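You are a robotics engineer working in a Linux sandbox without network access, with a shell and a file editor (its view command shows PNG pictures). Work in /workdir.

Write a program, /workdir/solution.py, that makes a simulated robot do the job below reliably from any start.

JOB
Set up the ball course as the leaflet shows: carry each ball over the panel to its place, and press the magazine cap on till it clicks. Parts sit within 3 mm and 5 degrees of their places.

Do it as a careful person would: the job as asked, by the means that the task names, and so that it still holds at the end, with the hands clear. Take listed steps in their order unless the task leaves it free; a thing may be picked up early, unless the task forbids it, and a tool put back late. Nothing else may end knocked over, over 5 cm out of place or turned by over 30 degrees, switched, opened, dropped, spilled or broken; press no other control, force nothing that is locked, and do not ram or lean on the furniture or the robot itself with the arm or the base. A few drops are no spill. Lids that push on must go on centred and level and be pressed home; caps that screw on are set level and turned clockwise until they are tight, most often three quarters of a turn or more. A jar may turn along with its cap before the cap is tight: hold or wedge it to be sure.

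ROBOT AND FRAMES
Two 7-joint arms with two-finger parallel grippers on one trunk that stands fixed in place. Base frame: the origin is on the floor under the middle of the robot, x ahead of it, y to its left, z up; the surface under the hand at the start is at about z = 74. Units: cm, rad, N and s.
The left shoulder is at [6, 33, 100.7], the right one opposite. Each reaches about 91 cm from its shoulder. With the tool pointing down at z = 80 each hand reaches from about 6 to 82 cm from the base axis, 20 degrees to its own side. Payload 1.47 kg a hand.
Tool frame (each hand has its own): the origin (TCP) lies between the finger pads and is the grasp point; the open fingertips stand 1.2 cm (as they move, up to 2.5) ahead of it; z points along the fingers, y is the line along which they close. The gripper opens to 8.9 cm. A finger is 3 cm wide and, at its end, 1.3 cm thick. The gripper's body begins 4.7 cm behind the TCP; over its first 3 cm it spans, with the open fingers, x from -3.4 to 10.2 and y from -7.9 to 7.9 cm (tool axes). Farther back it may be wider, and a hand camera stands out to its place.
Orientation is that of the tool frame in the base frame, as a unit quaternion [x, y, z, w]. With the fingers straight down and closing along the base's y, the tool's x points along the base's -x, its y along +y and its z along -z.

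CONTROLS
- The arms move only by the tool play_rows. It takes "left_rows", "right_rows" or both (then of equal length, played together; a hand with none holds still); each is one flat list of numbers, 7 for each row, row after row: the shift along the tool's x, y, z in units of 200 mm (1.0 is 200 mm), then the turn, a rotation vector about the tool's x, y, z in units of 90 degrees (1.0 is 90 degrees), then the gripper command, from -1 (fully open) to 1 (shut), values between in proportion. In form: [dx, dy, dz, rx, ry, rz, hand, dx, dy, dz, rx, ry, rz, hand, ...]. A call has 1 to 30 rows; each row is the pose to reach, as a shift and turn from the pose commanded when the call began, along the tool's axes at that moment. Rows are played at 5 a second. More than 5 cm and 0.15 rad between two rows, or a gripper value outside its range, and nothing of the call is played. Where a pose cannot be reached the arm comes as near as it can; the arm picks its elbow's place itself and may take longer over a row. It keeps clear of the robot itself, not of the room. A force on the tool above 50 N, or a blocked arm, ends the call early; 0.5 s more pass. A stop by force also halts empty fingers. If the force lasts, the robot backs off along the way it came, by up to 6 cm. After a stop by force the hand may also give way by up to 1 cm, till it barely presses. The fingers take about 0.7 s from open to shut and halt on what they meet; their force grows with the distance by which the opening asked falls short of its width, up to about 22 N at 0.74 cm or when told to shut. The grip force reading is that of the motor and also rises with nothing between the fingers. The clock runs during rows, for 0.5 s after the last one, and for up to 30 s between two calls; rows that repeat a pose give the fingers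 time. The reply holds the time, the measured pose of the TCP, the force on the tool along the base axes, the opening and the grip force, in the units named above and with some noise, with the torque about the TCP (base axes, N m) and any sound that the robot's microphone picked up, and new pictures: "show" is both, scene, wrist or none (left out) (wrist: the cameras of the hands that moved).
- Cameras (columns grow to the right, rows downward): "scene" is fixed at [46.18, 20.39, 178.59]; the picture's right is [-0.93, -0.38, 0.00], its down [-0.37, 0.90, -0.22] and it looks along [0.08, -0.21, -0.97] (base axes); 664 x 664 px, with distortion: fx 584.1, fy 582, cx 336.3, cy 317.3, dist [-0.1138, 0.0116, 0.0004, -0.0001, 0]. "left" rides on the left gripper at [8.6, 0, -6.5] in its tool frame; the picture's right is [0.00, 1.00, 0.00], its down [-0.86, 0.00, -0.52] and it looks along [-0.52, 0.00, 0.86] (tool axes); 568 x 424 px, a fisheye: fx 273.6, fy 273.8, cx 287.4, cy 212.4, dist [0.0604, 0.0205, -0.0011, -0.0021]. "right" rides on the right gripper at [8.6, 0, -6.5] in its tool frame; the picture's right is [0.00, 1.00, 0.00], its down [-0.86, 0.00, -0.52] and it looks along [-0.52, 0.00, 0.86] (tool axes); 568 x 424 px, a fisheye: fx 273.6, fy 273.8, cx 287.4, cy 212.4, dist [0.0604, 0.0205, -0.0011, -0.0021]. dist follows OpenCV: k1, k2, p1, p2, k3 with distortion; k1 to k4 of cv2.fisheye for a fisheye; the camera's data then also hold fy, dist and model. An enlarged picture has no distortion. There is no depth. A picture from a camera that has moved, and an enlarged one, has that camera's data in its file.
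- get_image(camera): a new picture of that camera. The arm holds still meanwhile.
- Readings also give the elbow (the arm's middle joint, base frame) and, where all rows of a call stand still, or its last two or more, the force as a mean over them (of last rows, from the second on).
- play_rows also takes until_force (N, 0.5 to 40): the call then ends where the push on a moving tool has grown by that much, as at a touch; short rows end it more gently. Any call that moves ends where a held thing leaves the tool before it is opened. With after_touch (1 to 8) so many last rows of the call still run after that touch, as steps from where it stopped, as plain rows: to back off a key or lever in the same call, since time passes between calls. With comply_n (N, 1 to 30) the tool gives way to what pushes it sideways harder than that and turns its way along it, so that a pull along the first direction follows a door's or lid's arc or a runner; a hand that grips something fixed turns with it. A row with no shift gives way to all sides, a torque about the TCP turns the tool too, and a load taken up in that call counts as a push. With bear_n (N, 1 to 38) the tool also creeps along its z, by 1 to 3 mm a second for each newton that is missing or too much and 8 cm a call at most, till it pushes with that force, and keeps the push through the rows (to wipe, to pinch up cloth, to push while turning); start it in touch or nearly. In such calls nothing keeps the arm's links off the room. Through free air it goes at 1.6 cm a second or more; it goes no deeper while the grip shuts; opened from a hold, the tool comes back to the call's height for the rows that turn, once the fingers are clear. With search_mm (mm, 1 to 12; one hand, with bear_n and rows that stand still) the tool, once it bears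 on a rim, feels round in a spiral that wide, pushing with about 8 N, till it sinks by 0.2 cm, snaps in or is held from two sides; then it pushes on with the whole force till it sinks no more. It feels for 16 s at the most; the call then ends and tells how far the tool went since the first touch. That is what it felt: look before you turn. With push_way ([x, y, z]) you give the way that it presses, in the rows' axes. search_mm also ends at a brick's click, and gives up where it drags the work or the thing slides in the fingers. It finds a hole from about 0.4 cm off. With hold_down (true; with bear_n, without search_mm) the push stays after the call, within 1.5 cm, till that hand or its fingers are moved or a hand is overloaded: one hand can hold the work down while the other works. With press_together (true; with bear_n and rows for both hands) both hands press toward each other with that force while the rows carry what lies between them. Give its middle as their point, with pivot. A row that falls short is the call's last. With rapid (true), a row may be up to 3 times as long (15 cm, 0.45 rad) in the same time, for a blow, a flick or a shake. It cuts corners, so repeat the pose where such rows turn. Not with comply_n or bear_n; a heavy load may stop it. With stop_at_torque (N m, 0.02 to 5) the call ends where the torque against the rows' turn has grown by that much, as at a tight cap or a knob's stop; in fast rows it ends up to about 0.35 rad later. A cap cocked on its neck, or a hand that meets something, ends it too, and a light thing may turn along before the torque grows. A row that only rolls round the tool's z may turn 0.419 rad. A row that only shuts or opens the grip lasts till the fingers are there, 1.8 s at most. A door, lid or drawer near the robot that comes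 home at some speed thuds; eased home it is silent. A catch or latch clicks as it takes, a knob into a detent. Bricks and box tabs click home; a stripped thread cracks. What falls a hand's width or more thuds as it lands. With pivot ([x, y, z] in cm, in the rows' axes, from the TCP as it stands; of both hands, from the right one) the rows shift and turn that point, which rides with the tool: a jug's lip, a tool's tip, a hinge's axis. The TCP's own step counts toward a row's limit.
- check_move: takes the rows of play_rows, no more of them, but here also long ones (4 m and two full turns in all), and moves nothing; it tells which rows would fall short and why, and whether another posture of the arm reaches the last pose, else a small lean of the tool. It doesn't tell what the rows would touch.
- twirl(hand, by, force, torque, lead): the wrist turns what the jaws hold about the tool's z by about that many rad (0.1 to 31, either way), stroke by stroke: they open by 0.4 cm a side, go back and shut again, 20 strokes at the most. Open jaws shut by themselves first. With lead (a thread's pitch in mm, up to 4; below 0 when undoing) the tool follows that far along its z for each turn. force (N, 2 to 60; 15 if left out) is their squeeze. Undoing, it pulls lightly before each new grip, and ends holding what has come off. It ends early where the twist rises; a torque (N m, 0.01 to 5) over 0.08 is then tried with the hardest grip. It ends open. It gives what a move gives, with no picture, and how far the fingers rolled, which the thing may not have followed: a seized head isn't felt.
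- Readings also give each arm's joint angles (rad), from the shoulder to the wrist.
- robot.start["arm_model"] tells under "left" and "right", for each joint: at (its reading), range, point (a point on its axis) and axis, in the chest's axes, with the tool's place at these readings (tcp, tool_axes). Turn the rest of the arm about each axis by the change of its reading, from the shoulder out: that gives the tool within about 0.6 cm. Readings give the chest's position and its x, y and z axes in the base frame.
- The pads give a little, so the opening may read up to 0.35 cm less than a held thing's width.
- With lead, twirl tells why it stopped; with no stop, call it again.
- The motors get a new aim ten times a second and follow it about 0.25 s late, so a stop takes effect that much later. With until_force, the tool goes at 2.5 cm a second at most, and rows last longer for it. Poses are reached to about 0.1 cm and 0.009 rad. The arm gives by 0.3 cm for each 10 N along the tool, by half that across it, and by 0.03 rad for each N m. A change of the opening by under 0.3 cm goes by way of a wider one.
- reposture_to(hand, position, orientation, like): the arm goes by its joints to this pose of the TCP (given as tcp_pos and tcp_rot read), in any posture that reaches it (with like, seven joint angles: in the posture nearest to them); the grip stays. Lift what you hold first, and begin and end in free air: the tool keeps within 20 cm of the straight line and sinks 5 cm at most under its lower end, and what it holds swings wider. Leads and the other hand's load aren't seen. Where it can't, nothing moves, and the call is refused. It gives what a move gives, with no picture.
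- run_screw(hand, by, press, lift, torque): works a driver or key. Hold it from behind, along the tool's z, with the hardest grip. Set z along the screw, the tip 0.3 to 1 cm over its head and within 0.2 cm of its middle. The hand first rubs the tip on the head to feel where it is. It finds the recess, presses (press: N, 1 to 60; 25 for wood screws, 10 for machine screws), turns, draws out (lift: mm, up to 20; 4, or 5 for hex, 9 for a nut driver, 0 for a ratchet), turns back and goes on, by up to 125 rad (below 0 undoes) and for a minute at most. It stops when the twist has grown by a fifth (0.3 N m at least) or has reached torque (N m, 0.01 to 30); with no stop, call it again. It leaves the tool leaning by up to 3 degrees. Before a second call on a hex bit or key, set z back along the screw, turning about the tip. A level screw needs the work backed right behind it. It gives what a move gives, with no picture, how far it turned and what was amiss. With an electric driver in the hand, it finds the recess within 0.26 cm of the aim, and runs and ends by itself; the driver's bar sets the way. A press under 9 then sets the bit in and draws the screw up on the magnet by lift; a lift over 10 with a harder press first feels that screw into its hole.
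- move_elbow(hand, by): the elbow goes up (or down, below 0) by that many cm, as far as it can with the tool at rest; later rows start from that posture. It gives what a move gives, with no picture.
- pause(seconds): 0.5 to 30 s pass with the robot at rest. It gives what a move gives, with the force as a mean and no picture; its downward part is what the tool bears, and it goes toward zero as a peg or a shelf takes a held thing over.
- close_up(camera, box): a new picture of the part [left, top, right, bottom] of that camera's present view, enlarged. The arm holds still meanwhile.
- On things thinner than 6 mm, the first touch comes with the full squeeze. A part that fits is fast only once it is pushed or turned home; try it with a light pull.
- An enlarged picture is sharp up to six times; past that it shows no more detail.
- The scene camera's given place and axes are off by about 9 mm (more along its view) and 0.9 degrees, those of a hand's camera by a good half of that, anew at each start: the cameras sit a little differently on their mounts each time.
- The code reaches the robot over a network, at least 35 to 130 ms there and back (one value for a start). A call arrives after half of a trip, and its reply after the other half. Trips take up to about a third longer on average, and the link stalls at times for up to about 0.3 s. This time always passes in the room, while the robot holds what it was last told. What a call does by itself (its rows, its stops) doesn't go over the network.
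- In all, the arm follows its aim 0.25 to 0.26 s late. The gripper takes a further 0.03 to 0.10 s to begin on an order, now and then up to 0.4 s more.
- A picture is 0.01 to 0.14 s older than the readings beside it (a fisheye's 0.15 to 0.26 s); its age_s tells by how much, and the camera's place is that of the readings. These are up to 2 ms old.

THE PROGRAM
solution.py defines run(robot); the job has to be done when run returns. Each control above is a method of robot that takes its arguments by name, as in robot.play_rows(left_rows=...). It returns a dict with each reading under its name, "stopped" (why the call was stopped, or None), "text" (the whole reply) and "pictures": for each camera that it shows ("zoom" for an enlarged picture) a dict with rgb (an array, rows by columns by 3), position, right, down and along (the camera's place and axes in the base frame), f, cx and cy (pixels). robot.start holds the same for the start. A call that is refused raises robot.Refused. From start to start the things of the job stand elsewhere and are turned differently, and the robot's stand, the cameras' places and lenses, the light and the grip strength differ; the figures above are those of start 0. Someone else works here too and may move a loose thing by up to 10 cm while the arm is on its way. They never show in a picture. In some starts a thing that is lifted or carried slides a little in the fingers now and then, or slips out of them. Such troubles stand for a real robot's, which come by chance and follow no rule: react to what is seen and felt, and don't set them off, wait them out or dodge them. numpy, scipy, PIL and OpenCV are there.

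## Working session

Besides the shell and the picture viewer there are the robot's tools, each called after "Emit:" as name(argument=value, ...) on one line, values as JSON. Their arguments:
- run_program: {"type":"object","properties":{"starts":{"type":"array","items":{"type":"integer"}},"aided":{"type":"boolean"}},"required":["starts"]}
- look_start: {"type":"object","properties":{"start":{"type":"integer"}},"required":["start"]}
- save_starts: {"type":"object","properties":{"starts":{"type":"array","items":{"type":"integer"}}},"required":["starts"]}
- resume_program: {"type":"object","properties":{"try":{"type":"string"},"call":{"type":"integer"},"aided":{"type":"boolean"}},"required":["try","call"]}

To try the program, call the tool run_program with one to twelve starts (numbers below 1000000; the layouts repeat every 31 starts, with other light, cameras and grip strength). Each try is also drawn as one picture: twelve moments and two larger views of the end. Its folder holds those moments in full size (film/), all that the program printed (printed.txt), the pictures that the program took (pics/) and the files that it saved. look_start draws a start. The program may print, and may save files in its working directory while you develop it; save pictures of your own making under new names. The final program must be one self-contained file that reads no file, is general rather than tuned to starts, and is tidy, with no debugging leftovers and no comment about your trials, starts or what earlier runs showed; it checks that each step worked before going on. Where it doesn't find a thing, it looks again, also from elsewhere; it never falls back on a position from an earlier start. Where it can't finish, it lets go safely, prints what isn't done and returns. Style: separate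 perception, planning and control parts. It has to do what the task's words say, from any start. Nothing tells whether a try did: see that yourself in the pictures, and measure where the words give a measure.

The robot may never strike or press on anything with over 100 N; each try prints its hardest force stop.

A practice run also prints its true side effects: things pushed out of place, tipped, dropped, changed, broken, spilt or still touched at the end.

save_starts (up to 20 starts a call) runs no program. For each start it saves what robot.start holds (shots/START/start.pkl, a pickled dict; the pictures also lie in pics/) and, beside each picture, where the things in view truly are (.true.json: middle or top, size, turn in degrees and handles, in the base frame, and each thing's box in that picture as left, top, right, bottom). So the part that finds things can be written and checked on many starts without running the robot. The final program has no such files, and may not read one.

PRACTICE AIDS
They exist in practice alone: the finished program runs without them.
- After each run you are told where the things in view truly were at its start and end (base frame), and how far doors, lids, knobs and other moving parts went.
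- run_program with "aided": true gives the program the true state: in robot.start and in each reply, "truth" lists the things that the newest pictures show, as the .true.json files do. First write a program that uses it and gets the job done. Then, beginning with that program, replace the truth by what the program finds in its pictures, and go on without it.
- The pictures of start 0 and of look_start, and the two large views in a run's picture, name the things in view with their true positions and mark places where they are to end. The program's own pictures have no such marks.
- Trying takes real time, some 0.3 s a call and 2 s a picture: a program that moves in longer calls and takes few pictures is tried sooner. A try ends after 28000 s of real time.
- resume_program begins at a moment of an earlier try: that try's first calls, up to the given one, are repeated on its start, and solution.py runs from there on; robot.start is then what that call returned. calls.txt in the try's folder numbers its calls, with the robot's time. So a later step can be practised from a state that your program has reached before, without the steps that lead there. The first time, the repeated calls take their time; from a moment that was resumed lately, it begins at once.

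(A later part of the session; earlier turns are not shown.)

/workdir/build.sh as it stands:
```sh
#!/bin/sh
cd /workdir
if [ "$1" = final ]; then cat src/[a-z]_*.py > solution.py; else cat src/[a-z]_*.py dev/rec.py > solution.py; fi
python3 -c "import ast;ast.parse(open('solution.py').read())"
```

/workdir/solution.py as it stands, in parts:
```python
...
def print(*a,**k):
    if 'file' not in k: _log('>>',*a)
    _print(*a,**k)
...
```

```bash
cd /workdir && cat src/a_head.py src/b_things.py
```

```text
"""Sets up the ball course shown on the leaflet with a two-armed robot.

The file has six parts: geometry, models of the things, perception, planning, control and the job itself.
Lengths are in cm, forces in N and angles in degrees unless a name says otherwise.
"""
import itertools
from collections import Counter
from contextlib import suppress
from functools import cached_property
from typing import NamedTuple

import cv2
import numpy as np
from scipy.linalg import block_diag
from scipy.spatial.transform import Rotation

# ======================================================================================
# Geometry
# ======================================================================================

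X, Y, Z = np.eye(3)
TABLE = 74.0


def unit(v):
    v = np.asarray(v, float)
    return v / np.maximum(np.linalg.norm(v, axis=-1, keepdims=True), 1e-12)


def turn(axis, degrees):
    return Rotation.from_rotvec(np.radians(degrees) * np.asarray(axis, float)).as_matrix()


def rotvec(matrix):
    return Rotation.from_matrix(matrix).as_rotvec()


def from_rotvec(vector):
    return Rotation.from_rotvec(vector).as_matrix()


def angle_between(a, b):
    return float(np.degrees(np.arccos(np.clip(unit(a) @ unit(b), -1, 1))))


def aligning(a, b):
    """The smallest rotation that takes direction a to direction b."""
    axis = np.cross(a, b)
    return turn(unit(axis if np.linalg.norm(axis) > 1e-9 else np.cross(a, [0.6, 0.8, 0.1])), angle_between(a, b))


def azimuth(v):
    return float(np.degrees(np.arctan2(v[1], v[0])))


def wrap(value, period=360.0):
    return (value + period / 2) % period - period / 2


def ramp(x, low, high):
    return np.clip((x - low) / (high - low), 0, 1)


def grid(x, y, z):
    return np.array(list(itertools.product(x, y, z)), float)


def on_axis(heights):
    return np.outer(heights, Z)


class Pose:
    """A position p and a rotation R. Calling it takes points from its own frame outward."""

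    def __init__(self, p=(0, 0, 0), R=np.eye(3)):
        self.p, self.R = np.array(p, float), np.array(R, float)

    def __call__(self, points):
        return np.asarray(points, float) @ self.R.T + self.p

    def __matmul__(self, other):
        return Pose(self(other.p), self.R @ other.R)

    def inverse(self):
        return Pose(-self.p @ self.R, self.R.T)

    def shifted(self, shift):
        return Pose(self.p + shift, self.R)

    def near(self, other, cm, degrees):
        swing = np.degrees(np.linalg.norm(rotvec(self.R.T @ other.R)))
        return np.linalg.norm(self.p - other.p) < cm and swing < degrees

    @property
    def axis(self):
        return self.R[:, 2]


class Solids(NamedTuple):
    """A union of boxes, cylinders and spheres; `curved` marks the axes along which each is round."""
    centre: np.ndarray
    axes: np.ndarray
    half: np.ndarray
    curved: np.ndarray

    def placed(self, pose):
        return Solids(pose(self.centre), pose.R @ self.axes, self.half, self.curved)

    def _local(self, points):
        return np.matmul(points[None] - self.centre[:, None], self.axes)

    def distance(self, points):
        """Signed distance from each point to the nearest surface."""
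        p, curved = self._local(points), self.curved[:, None]
        radial = np.sqrt((p * p * curved).sum(-1)) - self.half[:, :1]
        radial[~self.curved[:, 0]] = -np.inf
        q = np.concatenate([np.where(curved, -np.inf, abs(p) - self.half[:, None]), radial[..., None]], -1)
        return (np.linalg.norm(np.maximum(q, 0), axis=-1) + np.minimum(q.max(-1), 0)).min(0)

    def hides(self, points, eye, grow=-0.04):
        """Tells for each point whether a solid lies between it and the eye."""
        o = self._local(points)
        d = self._local(eye[None]) - o + 1e-9
        half, curved = self.half[:, None] + grow, self.curved[:, None]
        near, far = (-half - o) / d, (half - o) / d
        enter, leave = np.minimum(near, far).max(-1), np.maximum(near, far).min(-1)
        a, b = (d * d * curved).sum(-1) + 1e-12, (o * d * curved).sum(-1)
        root = np.sqrt(np.maximum(b * b - a * ((o * o * curved).sum(-1) - half[..., 0] ** 2), 0))
        enter, leave = np.maximum(enter, (-b - root) / a), np.minimum(leave, (-b + root) / a)
        return ((enter < leave) & (leave > 0) & (enter < 1)).any(0)

    def bounds(self):
        """The lowest and the highest corner of a box round them all."""
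        spans = self.axes * self.half[:, None]
        extent = (abs(spans) * ~self.curved[:, None]).sum(-1) + np.linalg.norm(spans * self.curved[:, None], axis=-1)
        return (self.centre - extent).min(0), (self.centre + extent).max(0)

    def skin(self, spacing):
        """Points spread over the surfaces."""
        points = []
        for centre, axes, half, curved in zip(*self):
            steps = [np.linspace(-1, 1, int(np.ceil(2 * h / spacing)) + 1) for h in half]
            grid = np.stack(np.meshgrid(*steps), -1).reshape(-1, 3)
            grid = grid[abs(grid).max(1) > 0.999]
            if curved.any():
                grid[:, curved] = unit(grid[:, curved]) * abs(grid[:, curved]).max(1, keepdims=True)
            points.append(grid * half @ axes.T + centre)
        return np.vstack(points)


def join(parts):
    """Joins named tuples of arrays field by field."""
    parts = list(parts)
    return type(parts[0])(*map(np.concatenate, zip(*parts)))


def lowest(pose, body):
    """The height of the lowest point of a list of solids at this pose."""
    return join(body).placed(pose).bounds()[0][2]


def box(x, y, z, curved=(False, False, False)):
    """A box given by its extent (from, to) along each axis."""
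    extent = np.array([x, y, z], float)
    return Solids(extent.mean(1)[None], np.eye(3)[None], np.ptp(extent, axis=1)[None] / 2, np.array([curved]))


def cylinder(radius, z, at=(0, 0)):
    return box((at[0] - radius, at[0] + radius), (at[1] - radius, at[1] + radius), z, (True, True, False))


def sphere(radius):
    return box(*[(-radius, radius)] * 3, (True, True, True))


class Outline(NamedTuple):
    """Points on the edges of a thing, with the way the colour changes on leaving it (zero: any way)."""
    point: np.ndarray
    tangent: np.ndarray
    outward: np.ndarray
    change: np.ndarray

    def where(self, keep):
        return Outline(*(field[keep] for field in self))


LEAVING = {None: (0, 0, 0), "white": (-1, -1, -1), "black": (1, 1, 1), "blue": (1, 0, -1), "red": (-2, 1, 1),
           "green": (2, -3, 2), "orange": (-1, 0, 1), "yellow": (-1, -1, 2), "tinted": (0, 1, 2)}


def outline(point, tangent, outward, colour):
    fields = (point, tangent, outward, unit(LEAVING[colour]))
    return Outline(*(np.broadcast_to(np.asarray(f, float), np.shape(point)) for f in fields))


def spokes(count):
    """Level unit vectors, evenly spread."""
    a = np.linspace(0, 2 * np.pi, count, endpoint=False)
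    return np.column_stack([np.cos(a), np.sin(a), 0 * a])


def ring(radius, centre, colour=None, out=1, up=0, count=40):
    """A level circle; one leaves the coloured side by going outward (`out`) and upward (`up`)."""
    radial = spokes(count)
    return outline(centre + radius * radial, np.cross(Z, radial), out * radial + up * Z, colour)


def line(a, b, count, outward=Z, colour=None):
    a, b = np.array(a, float), np.array(b, float)
    return outline(a + np.outer((np.arange(count) + 0.5) / count, b - a), unit(b - a), outward, colour)


def flanks(radius, z, eye, colour=None, count=14):
    """The two sides of a cylinder about the z axis as the eye sees them."""
    toward = unit(eye * [1, 1, 0])
    cos = min(radius / max(np.hypot(*eye[:2]), 1e-6), 1.0)
    sides = [cos * toward + s * np.sqrt(1 - cos * cos) * np.cross(Z, toward) for s in (-1, 1)]
    edges = join(line(radius * n + z[0] * Z, radius * n + z[1] * Z, count, n, colour) for n in sides)
    return edges.where(np.full(2 * count, cos < 0.8))


def end_silhouette(radius, z, up, eye, colour=None, count=40):
    """The part of a cylinder's end circle (up: 1 the top, -1 the foot) that borders on the background."""
    edges, radial = ring(radius, z * Z, colour, 1, up, count), spokes(count)
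    sight = eye - edges.point
    return edges.where(((sight * radial).sum(1) > 0) != (up * sight[:, 2] > 0))


def box_silhouette(solid, eye, colour=None, spacing=0.5):
    """The edges of a box that border on the background."""
    centre, axes, half = solid.centre[0], solid.axes[0], solid.half[0]
    eye, edges = (eye - centre) @ axes, []
    for i, s, t in itertools.product(range(3), (-1, 1), (-1, 1)):
        j, k = (i + 1) % 3, (i + 2) % 3
        if (s * eye[j] > half[j]) != (t * eye[k] > half[k]):
            middle, along = centre + s * half[j] * axes[:, j] + t * half[k] * axes[:, k], half[i] * axes[:, i]
            count = max(3, int(2 * half[i] / spacing))
            edges.append(line(middle - along, middle + along, count, s * axes[:, j] + t * axes[:, k], colour))
    return join(edges)


# ======================================================================================
# Models of the things and of the gripper
# ======================================================================================

class Thing:
    """A thing as perception and planning know it, with its origin in the middle of its foot and its z axis up.

    `solids` is the room it takes and `cover` the part of that which hides its own edges. `outline(eye)` gives
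    those edges. `marks` lists (colour, weight, points) that tell it from its surroundings, and `rests` the ways
    it can lie on a level, of which a search tries the best `trials`. A fit leaves it unturned about the axes
    `round_about`, and seeks its edges within each of `reaches` in turn.
    """
    cover = None
    round_about = []
    rests = [[Pose()]]
    reaches = (0.4, 0.25, 0.15, 0.1)
    trials = 3
    skin_spacing = 0.7

    @cached_property
    def skin(self):
        return self.solids.skin(self.skin_spacing)

    @cached_property
    def middle(self):
        return np.mean(self.solids.bounds(), axis=0)

    @cached_property
    def handle(self):
        """The point that closing fingers take between them."""
        return self.middle

    @cached_property
    def upside_down(self):
        """Its pose, in its own frame, if it is turned over on the spot."""
        return Pose(2 * self.middle, turn(Y, 180))

    def __repr__(self):
        return self.name


class Furnishing(Thing):
    """A large thing that is only to be kept clear of."""
    reaches = (1.0, 0.6, 0.3, 0.15)


def turned(rest, period=360, step=10):
    return [Pose(R=turn(Z, yaw)) @ rest for yaw in range(0, period, step)]


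class Panel(Thing):
    """The fixed base of the course: x runs from its blue front strip to the back, y to the magazine's end."""
    name = "panel"
    TOP, SOCKET_DEPTH = 3.0, 2.2
    TUBE_MOUTH = np.array([0, 11.5, TOP + 2.8])
    NEAR_MOUTH = np.array([-4, -11, TOP + 2.6])
    FAR_MOUTH = np.array([4, -11, TOP + 2.6])
    GUIDE_MOUTH = np.array([0, 0, TOP + 4.0])
    BASE = box((-8, 8), (-17.4, 17.4), (0, TOP))
    SLATS = np.arange(-16, 17, 2.0)
    solids = join([BASE, box((-6, 6), (-19.3, 19.3), (0, 0.6)),
                   cylinder(3.08, (TOP, TUBE_MOUTH[2]), TUBE_MOUTH),
                   cylinder(1.37, (TOP, NEAR_MOUTH[2]), NEAR_MOUTH), cylinder(1.37, (TOP, FAR_MOUTH[2]), FAR_MOUTH),
                   box((-7.16, -5.26), (-0.98, 0.98), (TOP, GUIDE_MOUTH[2])),
                   box((5.26, 7.16), (-0.98, 0.98), (TOP, GUIDE_MOUTH[2]))])
    cover = solids

    def outline(self, eye):
        edges = [ring(3.08, self.TUBE_MOUTH, count=60), ring(2.53, self.TUBE_MOUTH, count=60)]
        edges += [ring(r, mouth, count=30) for mouth in (self.NEAR_MOUTH, self.FAR_MOUTH) for r in (1.37, 0.98)]
        top = self.GUIDE_MOUTH[2]
        for s in (-1, 1):
            edges.append(line((7.16 * s, -0.8, top), (7.16 * s, 0.8, top), 10))
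            for t in (-1, 1):
                edges.append(line((7.0 * s, 0.98 * t, top), (5.4 * s, 0.98 * t, top), 6))
                edges.append(line((5.26 * s, 0.6 * t, top), (5.26 * s, 0.9 * t, top), 3))
        for y in self.SLATS:
            away = 1 if y > eye[1] else -1
            border = y + 0.75 * away
            edges.append(line((-7.4, border, self.TOP), (7.8, border, self.TOP), 8, away * Y, "white"))
            edges.append(line((-7.63, y - 0.6, self.TOP), (-7.63, y + 0.6, self.TOP), 3, X, "blue"))
            edges.append(line((7.97, y - 0.6, self.TOP), (7.97, y + 0.6, self.TOP), 2))
        return join(edges)

    def brightness(self, x, y):
        """How light the top is at the given places, against the table."""
        grey = np.ones_like(x)
        on = (abs(x) < 8) & (abs(y) < 17.4)
        grey[on & ((abs(wrap(y, 2.0)) > 0.75) | (abs(y) > 16.75))] = 0.2
        grey[on & (x < -7.63)] = 0.5
        grey[np.hypot(abs(x) - 4, y - self.FAR_MOUTH[1]) < 2.1] = 0.2
        grey[np.hypot(x, y - self.TUBE_MOUTH[1]) < 3.2] = 1.0
        return grey


class Ball(Thing):
    """Unlike the other things, a ball has its origin at its centre."""
    RADIUS, width = 1.9, 3.8
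    solids, round_about = sphere(RADIUS), [0, 1, 2]
    rests = [[Pose(RADIUS * Z)]]

    def __init__(self, colour):
        self.name, self.colour = colour + " ball", colour
        self.marks = [(colour, 1, np.vstack([0 * Z, 1.1 * spokes(8)])), (colour, -1, 3.2 * spokes(12))]

    def outline(self, eye):
        share, facing = self.RADIUS / np.linalg.norm(eye), aligning(Z, eye).T
        colour = None if self.colour == "white" else self.colour
        edges = ring(self.RADIUS * np.sqrt(1 - share ** 2), self.RADIUS * share * Z, colour, count=48)
        return Outline(edges.point @ facing, edges.tangent @ facing, edges.outward @ facing, edges.change)


class Cap(Thing):
    name = "cap"
    RADIUS, HEIGHT, SKIRT, width = 2.75, 1.8, 0.8, 5.5
    solids, round_about = cylinder(RADIUS, (0, HEIGHT)), [2]
    marks = [("blue", 1, np.vstack([0 * Z, 2 * spokes(10)]) + Z), ("blue", -1, 4.2 * spokes(12) + Z)]
    rests, trials = [[Pose()], turned(Pose((-HEIGHT / 2, 0, RADIUS), turn(Y, 90)))], 12

    def outline(self, eye):
        return join([end_silhouette(self.RADIUS - 0.05, self.HEIGHT - 0.05, 1, eye, "blue", 60),
                     end_silhouette(self.RADIUS, 0.05, -1, eye, "blue", 60),
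                     flanks(self.RADIUS, (0.3, 1.5), eye, "blue", 4)])


class CapRim(Thing):
    """The edge round the hollow in the cap's underside."""

    def outline(self, eye):
        return ring(2.42, 0 * Z, "black")


class Tube(Thing):
    name = "tube"
    RADIUS, HEIGHT, BAND, width = 2.34, 12.2, (10.2, 11.0), 4.68
    solids, round_about = cylinder(RADIUS, (0, HEIGHT)), [2]
    marks = [("azure", 1.0, RADIUS * spokes(16) + 10.6 * Z),
             ("azure", -0.5, on_axis([3, 5])),
             ("beige", 0.7, on_axis(np.arange(2, 9))),
             ("beige", -0.5, np.vstack([5.5 * spokes(8) + 3 * Z, 5.5 * spokes(8) + 7 * Z]))]
    rests, trials = [[Pose()], turned(Pose((-HEIGHT / 2, 0, RADIUS), turn(Y, 90)))], 12

    def outline(self, eye):
        return join([ring(self.RADIUS + 0.02, self.BAND[0] * Z, "blue", 0, -1),
                     ring(self.RADIUS + 0.02, self.BAND[1] * Z, "blue", 0, 1),
                     flanks(self.RADIUS, (0.5, 9.8), eye, "tinted"),
                     end_silhouette(self.RADIUS, 0, -1, eye),
                     end_silhouette(self.RADIUS, self.HEIGHT + 0.04, 1, eye)])


class Stand(Thing):
    STEM, CUP, HOLLOW, CUP_HEIGHT, width = 0.79, 2.1, 1.3, 1.2, 4.2
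    round_about, trials = [2], 12

    def __init__(self, name, height, cup_colour):
        self.name, self.height, self.neck, self.cup_colour = name, height, height - self.CUP_HEIGHT, cup_colour
        self.handle = (height - self.CUP_HEIGHT / 2) * Z
        self.solids = self.cover = join([cylinder(self.STEM, (0, self.neck)), cylinder(self.CUP, (self.neck, height))])
        # A hand that comes from above cannot use the room under the cup.
        self.skin = cylinder(self.CUP + 0.2, (0, height)).skin(self.skin_spacing)
        self.marks = [("azure", 1.5, on_axis(np.arange(0.5, self.neck - 0.9))),
                      ("azure", -1, np.vstack([2.2 * spokes(8) + 2 * Z, on_axis([-1.5, height + 1])])),
                      (cup_colour, 0.4, 1.5 * spokes(8) + self.handle)]
        lean = 90 - np.degrees(np.arctan2(self.CUP - self.STEM, self.neck))
        lying = Pose((-height / 2, 0, self.STEM * np.sin(np.radians(lean))), turn(Y, lean))
        self.rests = [[Pose()], [self.upside_down], turned(lying)]

    def outline(self, eye):
        colour = "white" if self.cup_colour == "white" else None
        return join([ring(self.CUP, self.height * Z, count=48),
                     ring(self.HOLLOW, self.height * Z, count=24),
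                     end_silhouette(self.CUP, self.neck, -1, eye),
                     flanks(self.CUP, (self.neck + 0.2, self.height - 0.2), eye, colour, 3),
                     flanks(self.STEM, (0.3, self.neck - 0.2), eye, "blue", int(3 * self.neck)),
                     end_silhouette(self.STEM, 0.03, -1, eye, "blue", 20)])


class Plate(Thing):
    name = "hurdle plate"
    HEIGHT, width = 8.5, 0.6
    solids = box((-6, 6), (-0.3, 0.3), (0, HEIGHT))
    marks = [("yellow", 1, grid(range(-5, 6, 2), [0], [2, 4, 5.5, 8.2])),
             ("yellow", -1, np.vstack([grid([-8, 8], [0], [4, 8]), grid([-4, 0, 4], [-5, 5], [8])])),
             ("black", 0.5, grid(range(-5, 6), [0], [7.3])),
             ("black", -0.5, grid(range(-5, 6), [0], [1.2]))]
    rests = [turned(Pose(), 180, 6), turned(Pose((0, HEIGHT / 2, 0.3), turn(X, 90)), 360, 6)]

    def outline(self, eye):
        tops = [line((-6, 0.3 * s, self.HEIGHT), (6, 0.3 * s, self.HEIGHT), 24, s * Y - Z, "white")
                for s in (-1, 1) if s * eye[1] > 1]
        return join([box_silhouette(self.solids, eye, "yellow"), *tops])


class PartsRack(Furnishing):
    name = "parts rack"
    BASE = box((-13, 13), (-3, 3), (0, 0.8))
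    SOCKETS, SLOT = (-10.0, -3.5), Pose((7, 0, 0.8))
    solids = join([BASE, box((3, 11), (-1.1, 1.1), (0, 2.2)), *(cylinder(1.45, (0, 2.6), (x, 0)) for x in SOCKETS)])
    cover = solids
    marks = [("grey", 1, grid(range(-12, 13, 3), [-2.2, 2.2], [0.5])),
             ("grey", -1, np.vstack([grid(range(-12, 13, 4), [-4.5, 4.5], [0.5]),
                                     grid([-14.5, 14.5], [-2, 0, 2], [0.5])]))]
    rests = [turned(Pose(), 360, 4)]

    def outline(self, eye):
        return join([box_silhouette(self.BASE, eye, "black", 1.0),
                     *(ring(r, (x, 0, 2.6), count=20) for x in self.SOCKETS for r in (0.95, 1.4))])


class BallRack(Furnishing):
    name = "ball rack"
    BASE = box((-6.8, 6.8), (-10.2, 10.2), (0, 0.5))
    solids = join([BASE, *(cylinder(1.75, (0, 1.1), at) for at in grid((-3.4, 3.4), (-6.8, 0, 6.8), [0]))])
    marks = [("blue", 1, grid([-6, -2, 2, 6], [-9.4, -5, 0, 5, 9.4], [0.5])),
             ("blue", -1, np.vstack([grid([-8, 8], [-9, -3, 3, 9], [0.5]), grid([-5, 0, 5], [-11.5, 11.5], [0.5])]))]
    rests = [turned(Pose(), 180, 4)]

    def outline(self, eye):
        return box_silhouette(self.BASE, eye, "blue", 1.0)


class Binder(Furnishing):
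    name = "binder"
    solids, skin_spacing = box((-14.25, 14.25), (-3.9, 3.9), (0, 31.8)), 1.5
    marks = [("blue", 1, grid([-13.5, -7, 0, 7, 13.5], [-3.3, 3.3], [0.5, 4, 10])),
             ("blue", -0.7, grid([-12, -4, 4, 12], [-5, 5], [0])),
             ("blue", -0.3, grid([-15.5, 15.5], [-2, 2], [0, 4]))]
    rests = [turned(Pose(), 180, 6)]

    def outline(self, eye):
        return box_silhouette(self.solids, eye, "blue", 1.5)


class Leaflet(Furnishing):
    """A card folded like a tent; its origin is the middle of the printed side's lower edge, x pointing to the back."""
    name = "leaflet"
    LEAN, LENGTH = 27.0, 29.7
    FACE = Pose(R=turn(Y, LEAN))
    SHEET = box((0, 0.1), (-21, 21), (0, LENGTH)).placed(FACE)
    solids = join([box((0, 1), (-21, 21), (0, LENGTH)).placed(FACE), box((8, 19.3), (-21, 21), (0, 20))])
    skin_spacing = 1.5
    marks = [("white", 1, FACE(grid([0], range(-20, 21, 4), [1, 4, 8]))),
             ("white", -1, np.vstack([grid([-1.5], range(-20, 21, 5), [0]),
                                      FACE(grid([0], [-22.5, 22.5], [1, 4, 8]))]))]
    rests = [turned(Pose(), 360, 4)]

    def outline(self, eye):
        return box_silhouette(self.SHEET, eye, "white", 1.5)


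PANEL, PLATE, TUBE, CAP = Panel(), Plate(), Tube(), Cap()
SHORT_STAND, TALL_STAND = Stand("short stand", 6.8, "grey"), Stand("tall stand", 10.8, "white")
BLACK, WHITE, RED, ORANGE, GREEN = (Ball(colour) for colour in ("black", "white", "red", "orange", "green"))
PARTS = (PLATE, TUBE, TALL_STAND, SHORT_STAND, CAP, BLACK, WHITE, RED, ORANGE, GREEN)
PARTS_RACK, BALL_RACK, LEAFLET, BINDER = PartsRack(), BallRack(), Leaflet(), Binder()

# The gripper and the wrist, in the tool frame.

OPEN = 8.9
CAMERA_MOUNT = Pose((8.62, 0, -6.46), [[0, -0.856, -0.517], [1, 0, 0], [0, -0.517, 0.856]])
HAND_BODY = join([box((-3.2, 3.2), (-5.1, 5.1), (-15.5, -4.7)), box((-0.8, 0.8), (-8.7, 8.7), (-9, -4.7)),
                  box((-5.6, -3.2), (-1.8, 1.8), (-12, -8.3)), box((7.4, 11.2), (-1.5, 1.5), (-10.2, -6)),
                  box((3.2, 7.4), (-0.8, 0.8), (-13, -9.5)), cylinder(4.6, (-29, -15.5)),
                  sphere(4.5).placed(Pose((-7.6, 0, -24.7)))])


def tip_reach(opening):
    """How far the fingertips stand ahead of the TCP; the linkage swings them forward as they close."""
    return float(np.sqrt(5.5 ** 2 - (opening / 2 - 0.9) ** 2) - 3.0)


def fingers(opening):
    """The pads, the fingers and their links."""
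    tip, gap, parts = tip_reach(opening), opening / 2, []
    for s in (-1, 1):
        parts += [box((-1.55, 1.55), (s * gap, s * (gap + 0.7)), (tip - 4.2, tip)),
                  box((-0.9, 0.9), (s * gap, s * (gap + 1.3)), (tip - 4.2, tip - 0.5)),
                  box((-1.2, 1.2), (s * gap, s * (gap + 2.6)), (tip - 5.0, tip - 3.7)),
                  box((-1.2, 1.2), (s * gap, s * (gap + 3.3)), (tip - 7.4, tip - 5.0))]
    return join(parts)
```

```bash
cd /workdir && cat src/h_job.py
```

```text
class Lookout:
    """Takes the cameras where they are needed and keeps the map of the table up to date.

    A station of the left hand is the offset from the panel that it looks at, its yaw, its tilt and its distance.
    """
    WIDE = (((-8, 24, 0), 0, 33, 46), ((4, 34, 0), 25, 50, 48))
    CLOSE = (((0, 2, 3), 40, 35, 33), ((0, 2, 3), -95, 35, 33))

    def __init__(self, rig):
        self.rig, self.table, self.watcher = rig, None, None
        self.swerves = itertools.cycle((0, -1, 1))

    def travel(self, goals):
        """Takes empty hands to the given poses, over everything that is known."""
        rig, routes = self.rig, {}
        if self.watcher in goals:
            self.watcher = None
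        for side, goal in goals.items():
            if not rig.tool(side).near(goal, 1, 3):
                body = [HAND_BODY, fingers(max(rig.opening(side), rig.asked_opening[side]))]
                routes[side] = Room(self.table).flight(side, [rig.tool(side), goal], body) if self.table else [goal]
        if routes:
            rig.move(routes, "quick")

    def park(self, *sides):
        """Takes empty hands out of the way, and frees an arm that is wound up or gets stuck."""
        self.travel({side: parking(side) for side in sides})
        for side in sides:
            if self.rig.wrist_flipped(side) or not self.is_parked(side):
                self.unwind(side, parking(side))
            if not self.is_parked(side):
                raise Setback(f"the {side} arm is stuck")

    def is_parked(self, side):
        return self.rig.tool(side).near(parking(side), 6, 25)

    def unwind(self, side, goal):
        """Takes an empty hand to the goal by a detour that unwinds the arm's joints."""
        self.travel({side: parking(side)})
        if not self.is_parked(side):
            self.rig.shift({side: 10 * Z}, "steady")
        self.rig.stretch(side)
        self.travel({side: goal})

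    def tour(self, middle, enlarge=False):
        """Goes round the table with both hands, a little differently each time, and returns the views."""
        rig, views, swerve = self.rig, [], next(self.swerves)

        def station(side, offset, yaw, tilt, distance):
            target = middle + np.multiply(offset, (1, SIDES[side], 1)) + 4 * swerve * X
            return drawn_in(side, viewpoint(target, (yaw + 12 * swerve) * SIDES[side], tilt, distance))

        rig.asked_opening = dict.fromkeys(SIDES, OPEN)
        for stop in self.WIDE:
            self.travel({side: station(side, *stop) for side in SIDES})
            views += [rig.look(side) for side in SIDES]
        for side, stop in itertools.product(reversed(SIDES), self.CLOSE):
            self.travel({side: station(side, *stop), other(side): parking(other(side))})
            views.append(rig.look(side))
            if enlarge:
                views.append(rig.close_up(side, middle + grid((-8, 8), (-17, 17), [Panel.TOP])))
        self.park(*SIDES)
        return views + [rig.look("scene")]

    def find_panel(self):
        """Finds the panel, calibrates the cameras on it, and returns the plain views that were taken for that."""
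        rig = self.rig
        guess, share = rough_panel(rig.start_views())
        rig.shift({side: max(110 - rig.tool(side).p[2], 0) * Z for side in SIDES}, "quick", rest=0)
        for _ in range(3):
            if share < 0.3:
                self.travel({side: stance((40, 22 * sign, 115), 0, 35) for side, sign in SIDES.items()})
                guess, share = rough_panel([rig.look(camera) for camera in rig.cameras])
            if guess is not None:
                views = self.tour(guess.p, enlarge=True)
                panel, agreeing = calibrate(views, guess)
                if all(sum(view.camera.name == side for view in agreeing) >= 3 for side in SIDES):
                    self.table = Table(panel)
                    return [view for view in views if view.plain and (view.camera.name in SIDES or view in agreeing)]
            share = 0.0
        raise Setback("the panel was not found")

    def search(self, views, things):
        """Looks for the things all over the table, first where they were last seen and where they belong."""
        table = self.table
        search = Search(table, views, table.panel.p[:2] + (8, -8), (42, 62))
        for thing in things:
            hints = [table.poses.pop(thing)] if thing in table.poses else []
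            hints += [step.target(table) for step in STEPS
                      if step.thing is thing and step.carrier in table.poses and not step.fall]
            if thing is PARTS_RACK and PLATE in table.poses:
                hints += [table.poses[PLATE] @ spin @ PartsRack.SLOT.inverse() for spin in spins(180)]
            pose = search.find(thing, hints)
            if pose is not None:
                table.poses[thing] = pose

    def survey(self):
        self.search(self.find_panel(), (LEAFLET, BINDER, BALL_RACK, PLATE, PARTS_RACK, *PARTS[1:]))

    def take_stock(self):
        """Looks round the table, makes sure of what has been placed and finds everything else anew."""
        table = self.table
        self.park(*SIDES)
        for step in open_steps(table)[:1]:
            if step.fall:
                self.peek(step, "left")
        views, settled = self.tour(table.panel.p), set()
        for step in reversed(STEPS):
            if step.is_done(table):
                vouched_for = step.fall or step.thing in settled
                if vouched_for or table.examine(step.thing, [table.poses[step.thing]], views, 0).edges > 0.3:
                    settled |= {step.thing, step.carrier}
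        if open_steps(table) or not settled >= set(PARTS):
            self.search(views, [thing for thing in (BALL_RACK, PARTS_RACK, *PARTS) if thing not in settled])

    def check_around(self, side, thing):
        """Looks from above whether the thing and its loose neighbours have been moved. Returns those that have."""
        table, view, moved = self.table, self.rig.look(side), []
        middle, loose = table.poses[thing].p, [step.thing for step in open_steps(table)]
        for near in [thing] + [t for t in loose if t is not thing and t in table.poses]:
            before = table.poses[near]
            if near is thing or np.linalg.norm(before.p - middle) < 26 and table.shows(near, view):
                sighting = table.examine(near, [before], [view], 0.44)
                if near is thing and sighting.plausible:
                    table.poses[near] = sighting.pose
                elif near is thing or sighting.edges < 0.3:
                    pose = Search(table, [view], before.p[:2], (20, 20)).find(near)
                    if pose is not None:
                        table.poses[near] = pose
                        moved += [] if pose.near(before, 0.5, 360) else [near]
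        return moved

    def pinpoint(self, side, thing):
        """Measures a loose thing from close by, in an enlarged view or a plain one. Returns whether it is there."""
        table, before = self.table, self.table.poses[thing]
        for enlarged in (True, False):
            view = self.rig.close_up(side, before(thing.skin)) if enlarged else self.rig.look(side)
            sighting = table.examine(thing, [before], [view], 0.66, STANDING)
            if sighting.plausible:
                table.poses[thing] = sighting.pose
                if thing is CAP and is_reversed(sighting.pose, view):
                    table.poses[CAP] = sighting.pose @ CAP.upside_down
                    raise Setback("the cap lies the other way round")
                return True
        return False

    def watch(self, side, seat, holder):
        """Brings the free hand's camera to the side of the seat, if its arm can get there and back."""
        for tool in itertools.islice(plan_watch(self.table, side, seat, holder), 5):
            if self.rig.can_follow(side, [tool, parking(side)]):
                self.rig.asked_opening[side] = OPEN
                self.travel({side: tool})
                self.watcher = side
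                return

    def close_ups(self, side, thing, pose):
        return [self.rig.close_up(camera, pose(thing.skin), 1.5) for camera in (side, self.watcher) if camera]

    def measure_grip(self, side, thing, grip):
        """The held thing's pose in the tool frame."""
        tool = self.rig.tool(side)
        sighting = self.table.examine_held(thing, clamped(thing, grip), self.close_ups(side, thing, tool @ grip))
        if sighting.edges < 0.25:
            raise Setback(f"the {thing} does not show between the fingers")
        return clamped(thing, tool.inverse() @ sighting.pose)

    def confirm(self, side, thing, left_at):
        """Notes the pose of a thing that has just been let go, if it shows there."""
        sighting = self.table.examine(thing, [left_at], self.close_ups(side, thing, left_at), 0.3, FREE)
        if sighting.plausible:
            self.table.poses[thing] = sighting.pose

    def peek(self, step, side):
        """Looks down the tube, and notes the step's ball there if it lies on top."""
        mouth, target = self.table.poses[TUBE](Tube.HEIGHT * Z), step.target(self.table)
        self.travel({side: viewpoint(mouth, azimuth(mouth - SHOULDERS[side]), 31, 20)})
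        if self.table.colour_of(self.rig.look(side), target(0.8 * spokes(12))) == step.thing.colour:
            self.table.poses[step.thing] = target


class Handler:
    """Picks things up, carries them and puts them in their seats.

    While the hand on `side` holds a `thing`, `grip` is that thing's pose in the tool frame, `width` its width
    between the fingers and `origin` the seat and the stop where it can be put back.
    """

    def __init__(self, rig, lookout):
        self.rig, self.lookout, self.table = rig, lookout, lookout.table
        self.refused = []
        self.side = self.thing = self.grip = self.width = self.origin = None

    @property
    def holding(self):
        return self.thing is not None and abs(self.rig.opening(self.side) - self.width + 0.1) < 0.4

    @property
    def held_pose(self):
        return self.rig.tool(self.side) @ self.grip

    def height_over(self, seat):
        return (self.held_pose.p - seat.pose.p)[2]

    def check_hold(self):
        if self.thing is not None and not self.holding:
            raise Setback(f"the {self.thing} slipped out of the fingers")

    def go(self, route, pace, stop=None, **options):
        """Moves the working hand. Returns whether a touch ended the move; raises where anything else went wrong."""
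        for poses in (route, route[-1:]):
            stopped = self.rig.move({self.side: poses}, pace, **options)["stopped"]
            self.check_hold()
            if stopped and "until_force" not in options:
                break
            if stopped or self.rig.tool(self.side).near(route[-1], 1.0, 4):
                return bool(stopped)
        self.refused.append((self.side, stop.tool if stop else route[-1]))
        raise Setback(stopped or "the arm fell short of a pose")

    def shift(self, vector, pace, **options):
        self.rig.shift({self.side: vector}, pace, **options)
        self.check_hold()

    def line_up(self, tool, point, within):
        """Takes out what a move to the tool pose has left sideways at a point of the tool frame."""
        for _ in range(3):
            error = tool(point) - self.rig.tool(self.side)(point)
            if np.hypot(*error[:2]) > within:
                self.shift(error, "slow", rest=1)

    def beyond_reach(self, plan, seat):
        """The first stop of the plan that the arm would not get to from where it is, or None."""
        side, pick = plan.side, plan.pick.tool
        if not self.rig.can_follow(side, [pick]):
            return plan.pick
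        route = [pick, leaned(side, pick.shifted(10 * Z)), *self.waypoints(seat, plan.place), plan.place.tool]
        return None if self.rig.can_follow(side, route) else plan.place

    def set_out(self, seat):
        """Plans the transfer and takes the hand to high above the thing. Returns the plan."""
        for _ in range(5):
            plan = plan_transfer(self.table, seat, self.refused)
            if plan is None:
                break
            side = self.side = plan.side
            self.lookout.park(other(side))
            self.rig.asked_opening[side] = plan.pick.opening
            self.lookout.travel({side: plan.pick.tool})
            if self.beyond_reach(plan, seat):
                self.lookout.unwind(side, plan.pick.tool)
            if not (stop := self.beyond_reach(plan, seat)):
                return plan
            self.refused.append((side, stop.tool))
        raise Setback(f"no hand can take the {seat.thing} to its place")

    def approach(self, seat):
        """Brings the open fingers right over the thing, following it if it is moved meanwhile. Returns the plan."""
        table, thing = self.table, seat.thing
        misses = 0
        for _ in range(6):
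            plan, planned_at = self.set_out(seat), table.poses[thing]
            if self.lookout.check_around(self.side, thing):
                continue
            pick = plan.pick
            tool = following(thing, pick.tool, planned_at, table.poses[thing])
            top = thing.solids.placed(table.poses[thing]).bounds()[1][2]
            over = leaned(self.side, raised(tool, [fingers(pick.opening)], top + 1.5))
            if self.go([over], "slow", pick, until_force=6):
                self.refused.append((self.side, pick.tool))
                raise Setback(f"the hand met something on its way to the {thing}")
            if self.lookout.pinpoint(self.side, thing):
                tool = following(thing, pick.tool, planned_at, table.poses[thing])
                return plan._replace(pick=pick._replace(tool=tool))
            misses += 1
            if misses == 2:
                break
        raise Setback(f"the {thing} is no longer where it was")

    def take(self, seat):
        """Picks the thing up. Returns the stop that was planned for leaving it."""
        rig, thing = self.rig, seat.thing
        plan = self.approach(seat)
        touched = self.go([plan.pick.tool.shifted(2 * Z), plan.pick.tool], "feel", plan.pick, rest=1, until_force=5)
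        if touched and not rig.tool(self.side).near(plan.pick.tool, 0.25, 4):
            self.refused.append((self.side, plan.pick.tool))
            raise Setback(f"the fingers met something on their way to the {thing}")
        self.line_up(plan.pick.tool, 0 * Z, 0.12)
        rig.set_fingers(self.side, 0)
        start = self.table.poses.pop(thing)
        self.thing, self.grip = thing, clamped(thing, rig.tool(self.side).inverse() @ start)
        self.width, self.origin = plan.width, (on_level(thing, start), plan.pick)
        if not self.holding:
            raise Setback(f"the fingers did not close on the {thing}")
        self.go([rig.tool(self.side).shifted(3 * Z)], "slow", rest=1)
        taken, self.grip = self.grip, self.lookout.measure_grip(self.side, thing, self.grip)
        aside, _, outward = (self.grip @ taken.inverse())(Z) - Z
        if outward > 1.2 or abs(aside) > 2.0:
            raise Setback(f"the {thing} slid in the fingers")
        return plan.place

    def take_with_two_hands(self, seat):
        """One hand lifts the thing as it lies and holds it out, the other takes it by its top.

        Returns the stop for leaving it.
        """
        rig, thing = self.rig, seat.thing
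        meeting = plan_meeting(self.table, thing, self.refused)
        stop = self.take(meeting)
        giver, taker = self.side, other(self.side)
        self.carry(meeting, stop, watched=False)
        self.go([held_out(thing, giver, stop.tool, self.grip)], "steady")
        self.grip = self.lookout.measure_grip(giver, thing, self.grip)
        held = self.held_pose
        tool, stop = plan_takeover(self.table, seat, taker, held, rig.tool(giver))
        if tool is None or not self.pinch(taker, tool):
            raise Setback(f"the {thing} could not be handed over")
        rig.set_fingers(giver, OPEN)
        rig.shift({giver: -8 * rig.tool(giver).axis}, "slow")
        self.side, self.grip, self.width = taker, clamped(thing, rig.tool(taker).inverse() @ held), thing.width
        self.origin = seat, stop
        return stop

    def pinch(self, side, tool):
        """Shuts the free hand on the thing that is held out to it. Draws back, and tells so, if it misses."""
        rig, width = self.rig, self.thing.width
        rig.asked_opening[side] = width + 2.4
        self.lookout.travel({side: tool @ Pose(-9 * Z)})
        rig.move({side: [tool]}, "slow", until_force=4)
        if rig.tool(side).near(tool, 0.6, 4):
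            rig.set_fingers(side, 0)
            if abs(rig.opening(side) - width) < 0.4:
                return True
        rig.set_fingers(side, width + 2.4)
        rig.shift({side: -9 * tool.axis}, "slow")
        return False

    def hover(self, seat, stop):
        return leaned(self.side, stop.tool.shifted((seat.depth + 3) * Z))

    def waypoints(self, seat, stop):
        over = self.hover(seat, stop)
        return [*(leaned(self.side, Pose((*point[:2], over.p[2]), over.R)) for point in seat.by_way_of), over]

    def carry(self, seat, stop, watched=True):
        """Carries the thing, no higher than need be, to above its seat. A ball needs no watching by the other hand."""
        side = self.side
        self.lookout.park(other(side))
        route = [self.rig.tool(side), *self.waypoints(seat, stop)]
        body = [HAND_BODY, fingers(self.width), self.thing.solids.placed(self.grip)]
        level = max(lowest(tool, body) for tool in (route[0], route[-1]))
        self.go(Room(self.table).flight(side, route, body, level) + route[-1:], "steady", stop)
        if watched and not isinstance(self.thing, Ball):
            self.lookout.watch(other(side), seat, stop.tool)

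    def aim(self, seat, stop):
        """Looks how the thing sits in the fingers. Returns the stop that seats it."""
        for _ in range(4):
            self.grip = self.lookout.measure_grip(self.side, self.thing, self.grip)
            planned, stop = stop, plan_place(self.table, seat, self.side, self.grip, stop)
            if stop is None:
                raise Setback(f"the {self.thing} has turned too far in the fingers")
            if stop.tool.near(planned.tool, 1.0, 4):
                break
            if stop.tool.near(planned.tool, 8, 30):
                self.go([self.hover(seat, stop)], "slow", stop)
            else:
                self.carry(seat, stop)
        return stop

    def lower(self, seat, stop, goal):
        """Leads the thing into its seat and pushes it home, unless it catches on the way in."""
        first, *lead = lead_in(seat, goal)
        self.go([first], "slow", stop, rest=1)
        self.line_up(first, self.grip.p, 0.06)
        if seat.depth > 1:
            if self.go(lead, "creep", stop, rest=0, until_force=7):
                return
            self.go([goal.shifted(0.4 * Z)], "feel", stop, rest=0, until_force=10)
        beyond = 0.5 + 0.06 * seat.push if seat.push else 0.0
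        self.shift(-(self.height_over(seat) + beyond) * Z, "creep", rest=1, until_force=seat.push or 4)

    def is_seated(self, seat):
        if isinstance(self.thing, Ball):
            return self.height_over(seat) < (1.2 if seat.push else 2.0)
        self.grip = self.lookout.measure_grip(self.side, self.thing, self.grip)
        return is_at(self.thing, self.held_pose, seat.pose, *((0.6, 15) if self.thing is CAP else (0.35, 4.5)))

    def put(self, seat, stop):
        """Seats the thing, lets go of it and raises the hand. Returns where the thing was left.

        What has clicked on is never lifted again, as it would take its carrier along.
        """
        clicks = self.rig.clicks
        for aside in (0 * X, 0 * X, 0 * X, *(0.15 * spokes(4))):
            stop = self.aim(seat, stop)
            self.lower(seat, stop, stop.tool.shifted(aside))
            if self.rig.clicks > clicks or self.is_seated(seat):
                break
            self.shift((seat.depth + 2 - self.height_over(seat)) * Z, "slow")
        else:
            raise Setback(f"the {self.thing} did not go in")
        left_at = seat.pose if self.rig.clicks > clicks else self.held_pose
        self.rig.set_fingers(self.side, stop.opening)
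        self.thing = None
        self.go([leaned(self.side, self.rig.tool(self.side).shifted(rise * Z)) for rise in (3.5, 7)], "slow")
        return left_at

    def press_cap(self):
        """Presses on the middle of the cap with the shut fingertips."""
        self.side, stop = plan_press(self.table)
        if stop is None:
            raise Setback("no hand can press the cap")
        self.lookout.park(other(self.side))
        self.rig.asked_opening[self.side] = 0.0
        self.lookout.travel({self.side: stop.tool})
        if not self.rig.can_follow(self.side, [stop.tool]):
            self.lookout.unwind(self.side, stop.tool)
        self.go([stop.tool.shifted(1.5 * Z)], "slow", stop)
        self.shift(-4.0 * Z, "creep", rest=1, until_force=28)
        self.go([stop.tool.shifted(2 * Z)], "slow", stop, rest=0)
        self.rig.asked_opening[self.side] = OPEN
        self.go([leaned(self.side, stop.tool.shifted(7 * Z))], "slow", stop)

    def clear_out(self):
        """After a setback: puts back what is still held, opens the fingers and raises the hand."""
        rig = self.rig
        if self.holding:
            seat, stop = self.origin
            if np.hypot(*(self.held_pose.p - seat.pose.p)[:2]) > 1.5:
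                with suppress(Setback):
                    self.carry(seat, stop)
                    self.table.poses[seat.thing] = self.put(seat, stop)
            if self.holding:
                rig.shift({self.side: -(self.height_over(seat) + 1) * Z}, "feel", until_force=4)
                self.table.poses[seat.thing] = seat.pose
        if self.side:
            rig.set_fingers(self.side, min(OPEN, max(rig.opening(self.side), rig.asked_opening[self.side] - 1.5) + 1.5))
            rig.shift({self.side: 3 * Z}, "slow", rest=0)
        self.thing = None


# ======================================================================================
# The job
# ======================================================================================

def attempt(action, *arguments):
    """Tells whether the action went through. No trouble may keep the hands from letting go safely afterwards."""
    try:
        action(*arguments)
    except Exception as trouble:
        print(f"Setback: {trouble}.")
        return False
    return True


class Job:
    """Works through the leaflet's steps."""
    MOST_TRIES = 6
    MOST_CLEARINGS = 5

    def __init__(self, robot):
        self.rig = Rig(robot)
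        self.lookout = Lookout(self.rig)
        self.handler = None
        self.clearings = 0
        self.cap_pressed = False

    @property
    def table(self):
        return self.lookout.table

    def is_done(self, step):
        return self.table is not None and step.is_done(self.table) and (step.thing is not CAP or self.cap_pressed)

    def to_do(self):
        return [step for step in STEPS if not self.is_done(step)]

    def make_room(self):
        """Moves things that are, or will be, hard to get at or in the way to the bare table."""
        handler = self.handler
        while self.clearings < self.MOST_CLEARINGS and (seat := plan_clearing(self.table, handler.refused)):
            self.clearings += 1
            stop = handler.take(seat)
            handler.carry(seat, stop)
            self.lookout.confirm(handler.side, seat.thing, handler.put(seat, stop))
            if seat.thing not in self.table.poses:
                raise Setback(f"the {seat.thing} has not stayed where it was put")

    def bring(self, step):
        """Takes the step's thing to its place and looks whether it is there."""
        handler, thing = self.handler, step.thing
        if thing not in self.table.poses:
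            raise Setback(f"the {thing} was not found")
        self.make_room()
        seat = step.seat(self.table)
        take = handler.take_with_two_hands if takes_two_hands(thing, self.table.poses[thing]) else handler.take
        stop = take(seat)
        handler.carry(seat, stop)
        left_at = handler.put(seat, stop)
        if step.fall:
            self.lookout.peek(step, handler.side)
        else:
            self.lookout.confirm(handler.side, thing, left_at)

    def close_magazine(self, step):
        """Puts the cap on, and presses it once more if it has not clicked or does not sit right."""
        if not step.is_done(self.table, 2.0, 20):
            clicks = self.rig.clicks
            self.bring(step)
            self.cap_pressed = self.rig.clicks > clicks
        if not self.is_done(step) and step.is_done(self.table, 2.0, 20):
            self.handler.press_cap()
            self.cap_pressed = True
            del self.table.poses[CAP]
            self.lookout.confirm(self.handler.side, CAP, step.target(self.table))

    def take_step(self, step):
        if step.thing is CAP:
            self.close_magazine(step)
        else:
            self.bring(step)
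        if not self.is_done(step):
            raise Setback(f"the {step.thing} does not show at its place")

    def work(self):
        """Takes the open steps in their order, and looks everything over after a setback and at the end."""
        tries = Counter()
        while (steps := self.to_do()) and tries[steps[0].thing] < self.MOST_TRIES:
            tries[steps[0].thing] += 1
            if not attempt(self.take_step, steps[0]):
                attempt(self.handler.clear_out)
            elif self.to_do():
                continue
            attempt(self.lookout.take_stock)

    def run(self):
        """Returns the things that are not at their places in the end."""
        if attempt(self.lookout.survey):
            self.handler = Handler(self.rig, self.lookout)
            self.work()
        return [step.thing for step in self.to_do()]


def run(robot):
    left = Job(robot).run()
    print("Not in place: " + ", ".join(map(str, left)) if left else "The ball course is set up.")
```

```bash
cd /workdir && cat src/g_control.py
```

```text
# ======================================================================================
# Control
# ======================================================================================

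class Setback(Exception):
    """Something did not go as planned; the step may be tried again."""


class Rig:
    """The robot's arms and cameras, with their latest readings. A pace is the cm and degrees of one row."""
    PACES = {"quick": (9.0, 18.0), "steady": (2.5, 6.0), "slow": (2.0, 4.0), "feel": (0.45, 1.5), "creep": (0.15, 1.0)}
    MOST_ROWS, MOST_CALLS = 30, 8

    def __init__(self, robot):
        self.robot, self.readings = robot, dict(robot.start)
        self.cameras = {name: Camera(name) for name in ("scene", *SIDES)}
        self.asked_opening = dict.fromkeys(SIDES, OPEN)
        self.clicks = 0

    def tool(self, side):
        return Pose(self.readings[side + "_tcp_pos"], Rotation.from_quat(self.readings[side + "_tcp_rot"]).as_matrix())

    def opening(self, side):
        return self.readings[side + "_opening"]

    def stance(self, side):
        return stance_of(side, self.tool(side), SIDES[side] * np.degrees(self.readings[side + "_joint angles"][6]))

    def hand(self, side):
        return join([HAND_BODY, fingers(self.opening(side))]).placed(self.tool(side))

    def view(self, camera, picture):
        if camera not in SIDES:
            return View(picture, self.cameras[camera])
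        return View(picture, self.cameras[camera], self.tool(camera), self.opening(camera), self.hand(other(camera)))

    def start_views(self):
        return [self.view(name, picture) for name, picture in self.robot.start["pictures"].items()]

    def look(self, camera):
        return self.view(camera, self.robot.get_image(camera=camera)["pictures"][camera])

    def close_up(self, side, points, margin=1.0):
        """An enlarged view of the points from a hand's camera."""
        eye = self.tool(side) @ CAMERA_MOUNT
        place = dict(zip(("position", "right", "down", "along"), (eye.p, *eye.R.T)))
        wide = View({**self.robot.start["pictures"][side], **place}, Camera(side))
        pixels = wide.project(points)
        half = np.clip(np.ptp(pixels, axis=0).max() / 2 + margin * wide.scale_at(points.mean(0)), 48, 170)
        middle = np.clip((pixels.min(0) + pixels.max(0)) / 2, half, wide.size - half)
        frame = [int(edge) for edge in (*(middle - half), *(middle + half))]
        return self.view(side, self.robot.close_up(camera=side, box=frame)["pictures"]["zoom"])

    def rows(self, steps):
        """The rows for poses that are given for each hand in its present tool frame."""
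        length, rows = max(map(len, steps.values())), {}
        for side, poses in steps.items():
            grip = float(np.clip(1 - 2 * self.asked_opening[side] / OPEN, -1, 1))
            poses = poses + poses[-1:] * (length - len(poses))
            rows[side + "_rows"] = [float(v) for p in poses for v in (*p.p / 20, *rotvec(p.R) / (np.pi / 2), grip)]
        return rows

    def can_follow(self, side, poses):
        """Tells whether the arm, as it stands now, would get through these poses."""
        steps = [self.tool(side).inverse() @ pose for pose in self.path(side, poses, 40.0, 90.0)]
        with suppress(self.robot.Refused):
            return "short" not in self.robot.check_move(**self.rows({side: steps}))["text"]
        return True

    def wrist_flipped(self, side):
        return self.readings[side + "_joint angles"][5] < 0

    def stretch(self, side):
        """Stretches the arm out high, where wound-up joints can turn back to the middle of their ranges."""
        pose = stance(SHOULDERS[side] + (66, 0, 34), 0, 77)
        orientation = Rotation.from_matrix(pose.R).as_quat().tolist()
        with suppress(self.robot.Refused):
            self.readings.update(self.robot.reposture_to(hand=side, position=pose.p.tolist(), orientation=orientation,
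                                                         like=[0, 0, 0, 1.7, 0, 0.1, 0]))

    def play(self, steps, **options):
        """Plays one call's rows, and counts the clicks that are heard."""
        try:
            reply = self.robot.play_rows(**self.rows(steps), **options)
        except self.robot.Refused as refusal:
            raise Setback(f"a move was refused ({refusal})") from refusal
        self.readings.update(reply)
        self.clicks += any(word in str(reply.get("heard")) for word in ("click", "snap"))
        return reply

    def path(self, side, poses, step, swing):
        return sweep([self.stance(side)] + [stance_of(side, pose) for pose in poses], step, swing)

    def move(self, routes, pace="steady", rest=2, **options):
        """Takes each given hand through its list of poses and lets it come to rest. Returns the last reply."""
        paths = {side: self.path(side, poses, *self.PACES[pace]) for side, poses in routes.items()}
        paths = {side: poses + poses[-1:] * rest for side, poses in paths.items()}
        if pace == "quick":
            options["rapid"] = True
        for _ in range(self.MOST_CALLS):
            steps = {side: [self.tool(side).inverse() @ pose for pose in poses] for side, poses in paths.items()}
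            overturned = [i for poses in steps.values() for i, p in enumerate(poses) if not p.near(Pose(), np.inf, 160)]
            count = max(1, min([self.MOST_ROWS, *overturned]))
            reply = self.play({side: poses[:count] for side, poses in steps.items()}, **options)
            paths = {side: self.path(side, [poses[count]], *self.PACES[pace]) + poses[count + 1:]
                     for side, poses in paths.items() if poses[count:]}
            if reply["stopped"] or not paths:
                break
        return reply

    def shift(self, shifts, pace, rest=2, **options):
        """Moves each given hand straight by a vector of the base frame, without turning it. Returns the last reply."""
        count = max(1, int(np.ceil(max(map(np.linalg.norm, shifts.values())) / self.PACES[pace][0])))
        shares = np.r_[np.arange(count + 1) / count, np.ones(rest)]
        if pace == "quick":
            options["rapid"] = True
        for done in range(0, len(shares) - 1, self.MOST_ROWS):
            ahead = shares[done + 1:][:self.MOST_ROWS] - shares[done]
            reply = self.play({side: [Pose(share * shift @ self.tool(side).R) for share in ahead]
                               for side, shift in shifts.items()}, **options)
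            if reply["stopped"]:
                break
        return reply

    def set_fingers(self, side, opening):
        self.asked_opening[side] = opening
        self.play({side: [Pose()] * 2})
```

```bash
cd /workdir && ./build.sh final && wc -l solution.py && awk 'length>120' solution.py | wc -l && grep -nE "print\(|open\(|truth|pickle|TODO|debug|import " solution.py && cat > /tmp/unused.py <<'EOF'
import ast,collections
src=open('/workdir/solution.py').read()
t=ast.parse(src)
defs=collections.defaultdict(list); uses=collections.Counter()
for n in ast.walk(t):
    if isinstance(n,(ast.FunctionDef,ast.ClassDef)): defs[n.name].append(n.lineno)
    elif isinstance(n,ast.Name):
        if isinstance(n.ctx,ast.Store): defs[n.id].append(n.lineno)
        else: uses[n.id]+=1
    elif isinstance(n,ast.Attribute):
        if isinstance(n.ctx,ast.Store): defs[n.attr].append(n.lineno)
        else: uses[n.attr]+=1
    elif isinstance(n,(ast.Import,ast.ImportFrom)):
        for a in n.names: defs[(a.asname or a.name)].append(n.lineno)
print([(k,v) for k,v in defs.items() if not uses[k] and not k.startswith('__') and k!='_'])
# unused locals / args
for f in ast.walk(t):
    if isinstance(f,ast.FunctionDef):
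        st={n.id for n in ast.walk(f) if isinstance(n,ast.Name) and isinstance(n.ctx,ast.Store)}|{a.arg for a in f.args.args}
        ld={n.id for n in ast.walk(f) if isinstance(n,ast.Name) and isinstance(n.ctx,ast.Load)}
        u=st-ld-{'_','self'}
        if u: print(f.name,f.lineno,u)
EOF
python3 /tmp/unused.py; grep -n "#" solution.py | grep -v "====" | head -40
```

```text
2236 solution.py
0
6:import itertools
7:from collections import Counter
8:from contextlib import suppress
9:from functools import cached_property
10:from typing import NamedTuple
12:import cv2
13:import numpy as np
14:from scipy.linalg import block_diag
15:from scipy.spatial.transform import Rotation
2141:        print(f"Setback: {trouble}.")
2236:    print("Not in place: " + ", ".join(map(str, left)) if left else "The ball course is set up.")
[]
outline 370 {'eye'}
18:# Geometry
243:# Models of the things and of the gripper
400:        # A hand that comes from above cannot use the room under the cup.
498:# The gripper and the wrist, in the tool frame.
525:# Perception
822:# The hue, its width and the least saturation of each strong colour.
1062:# Planning
1563:# Control
2133:# The job
```

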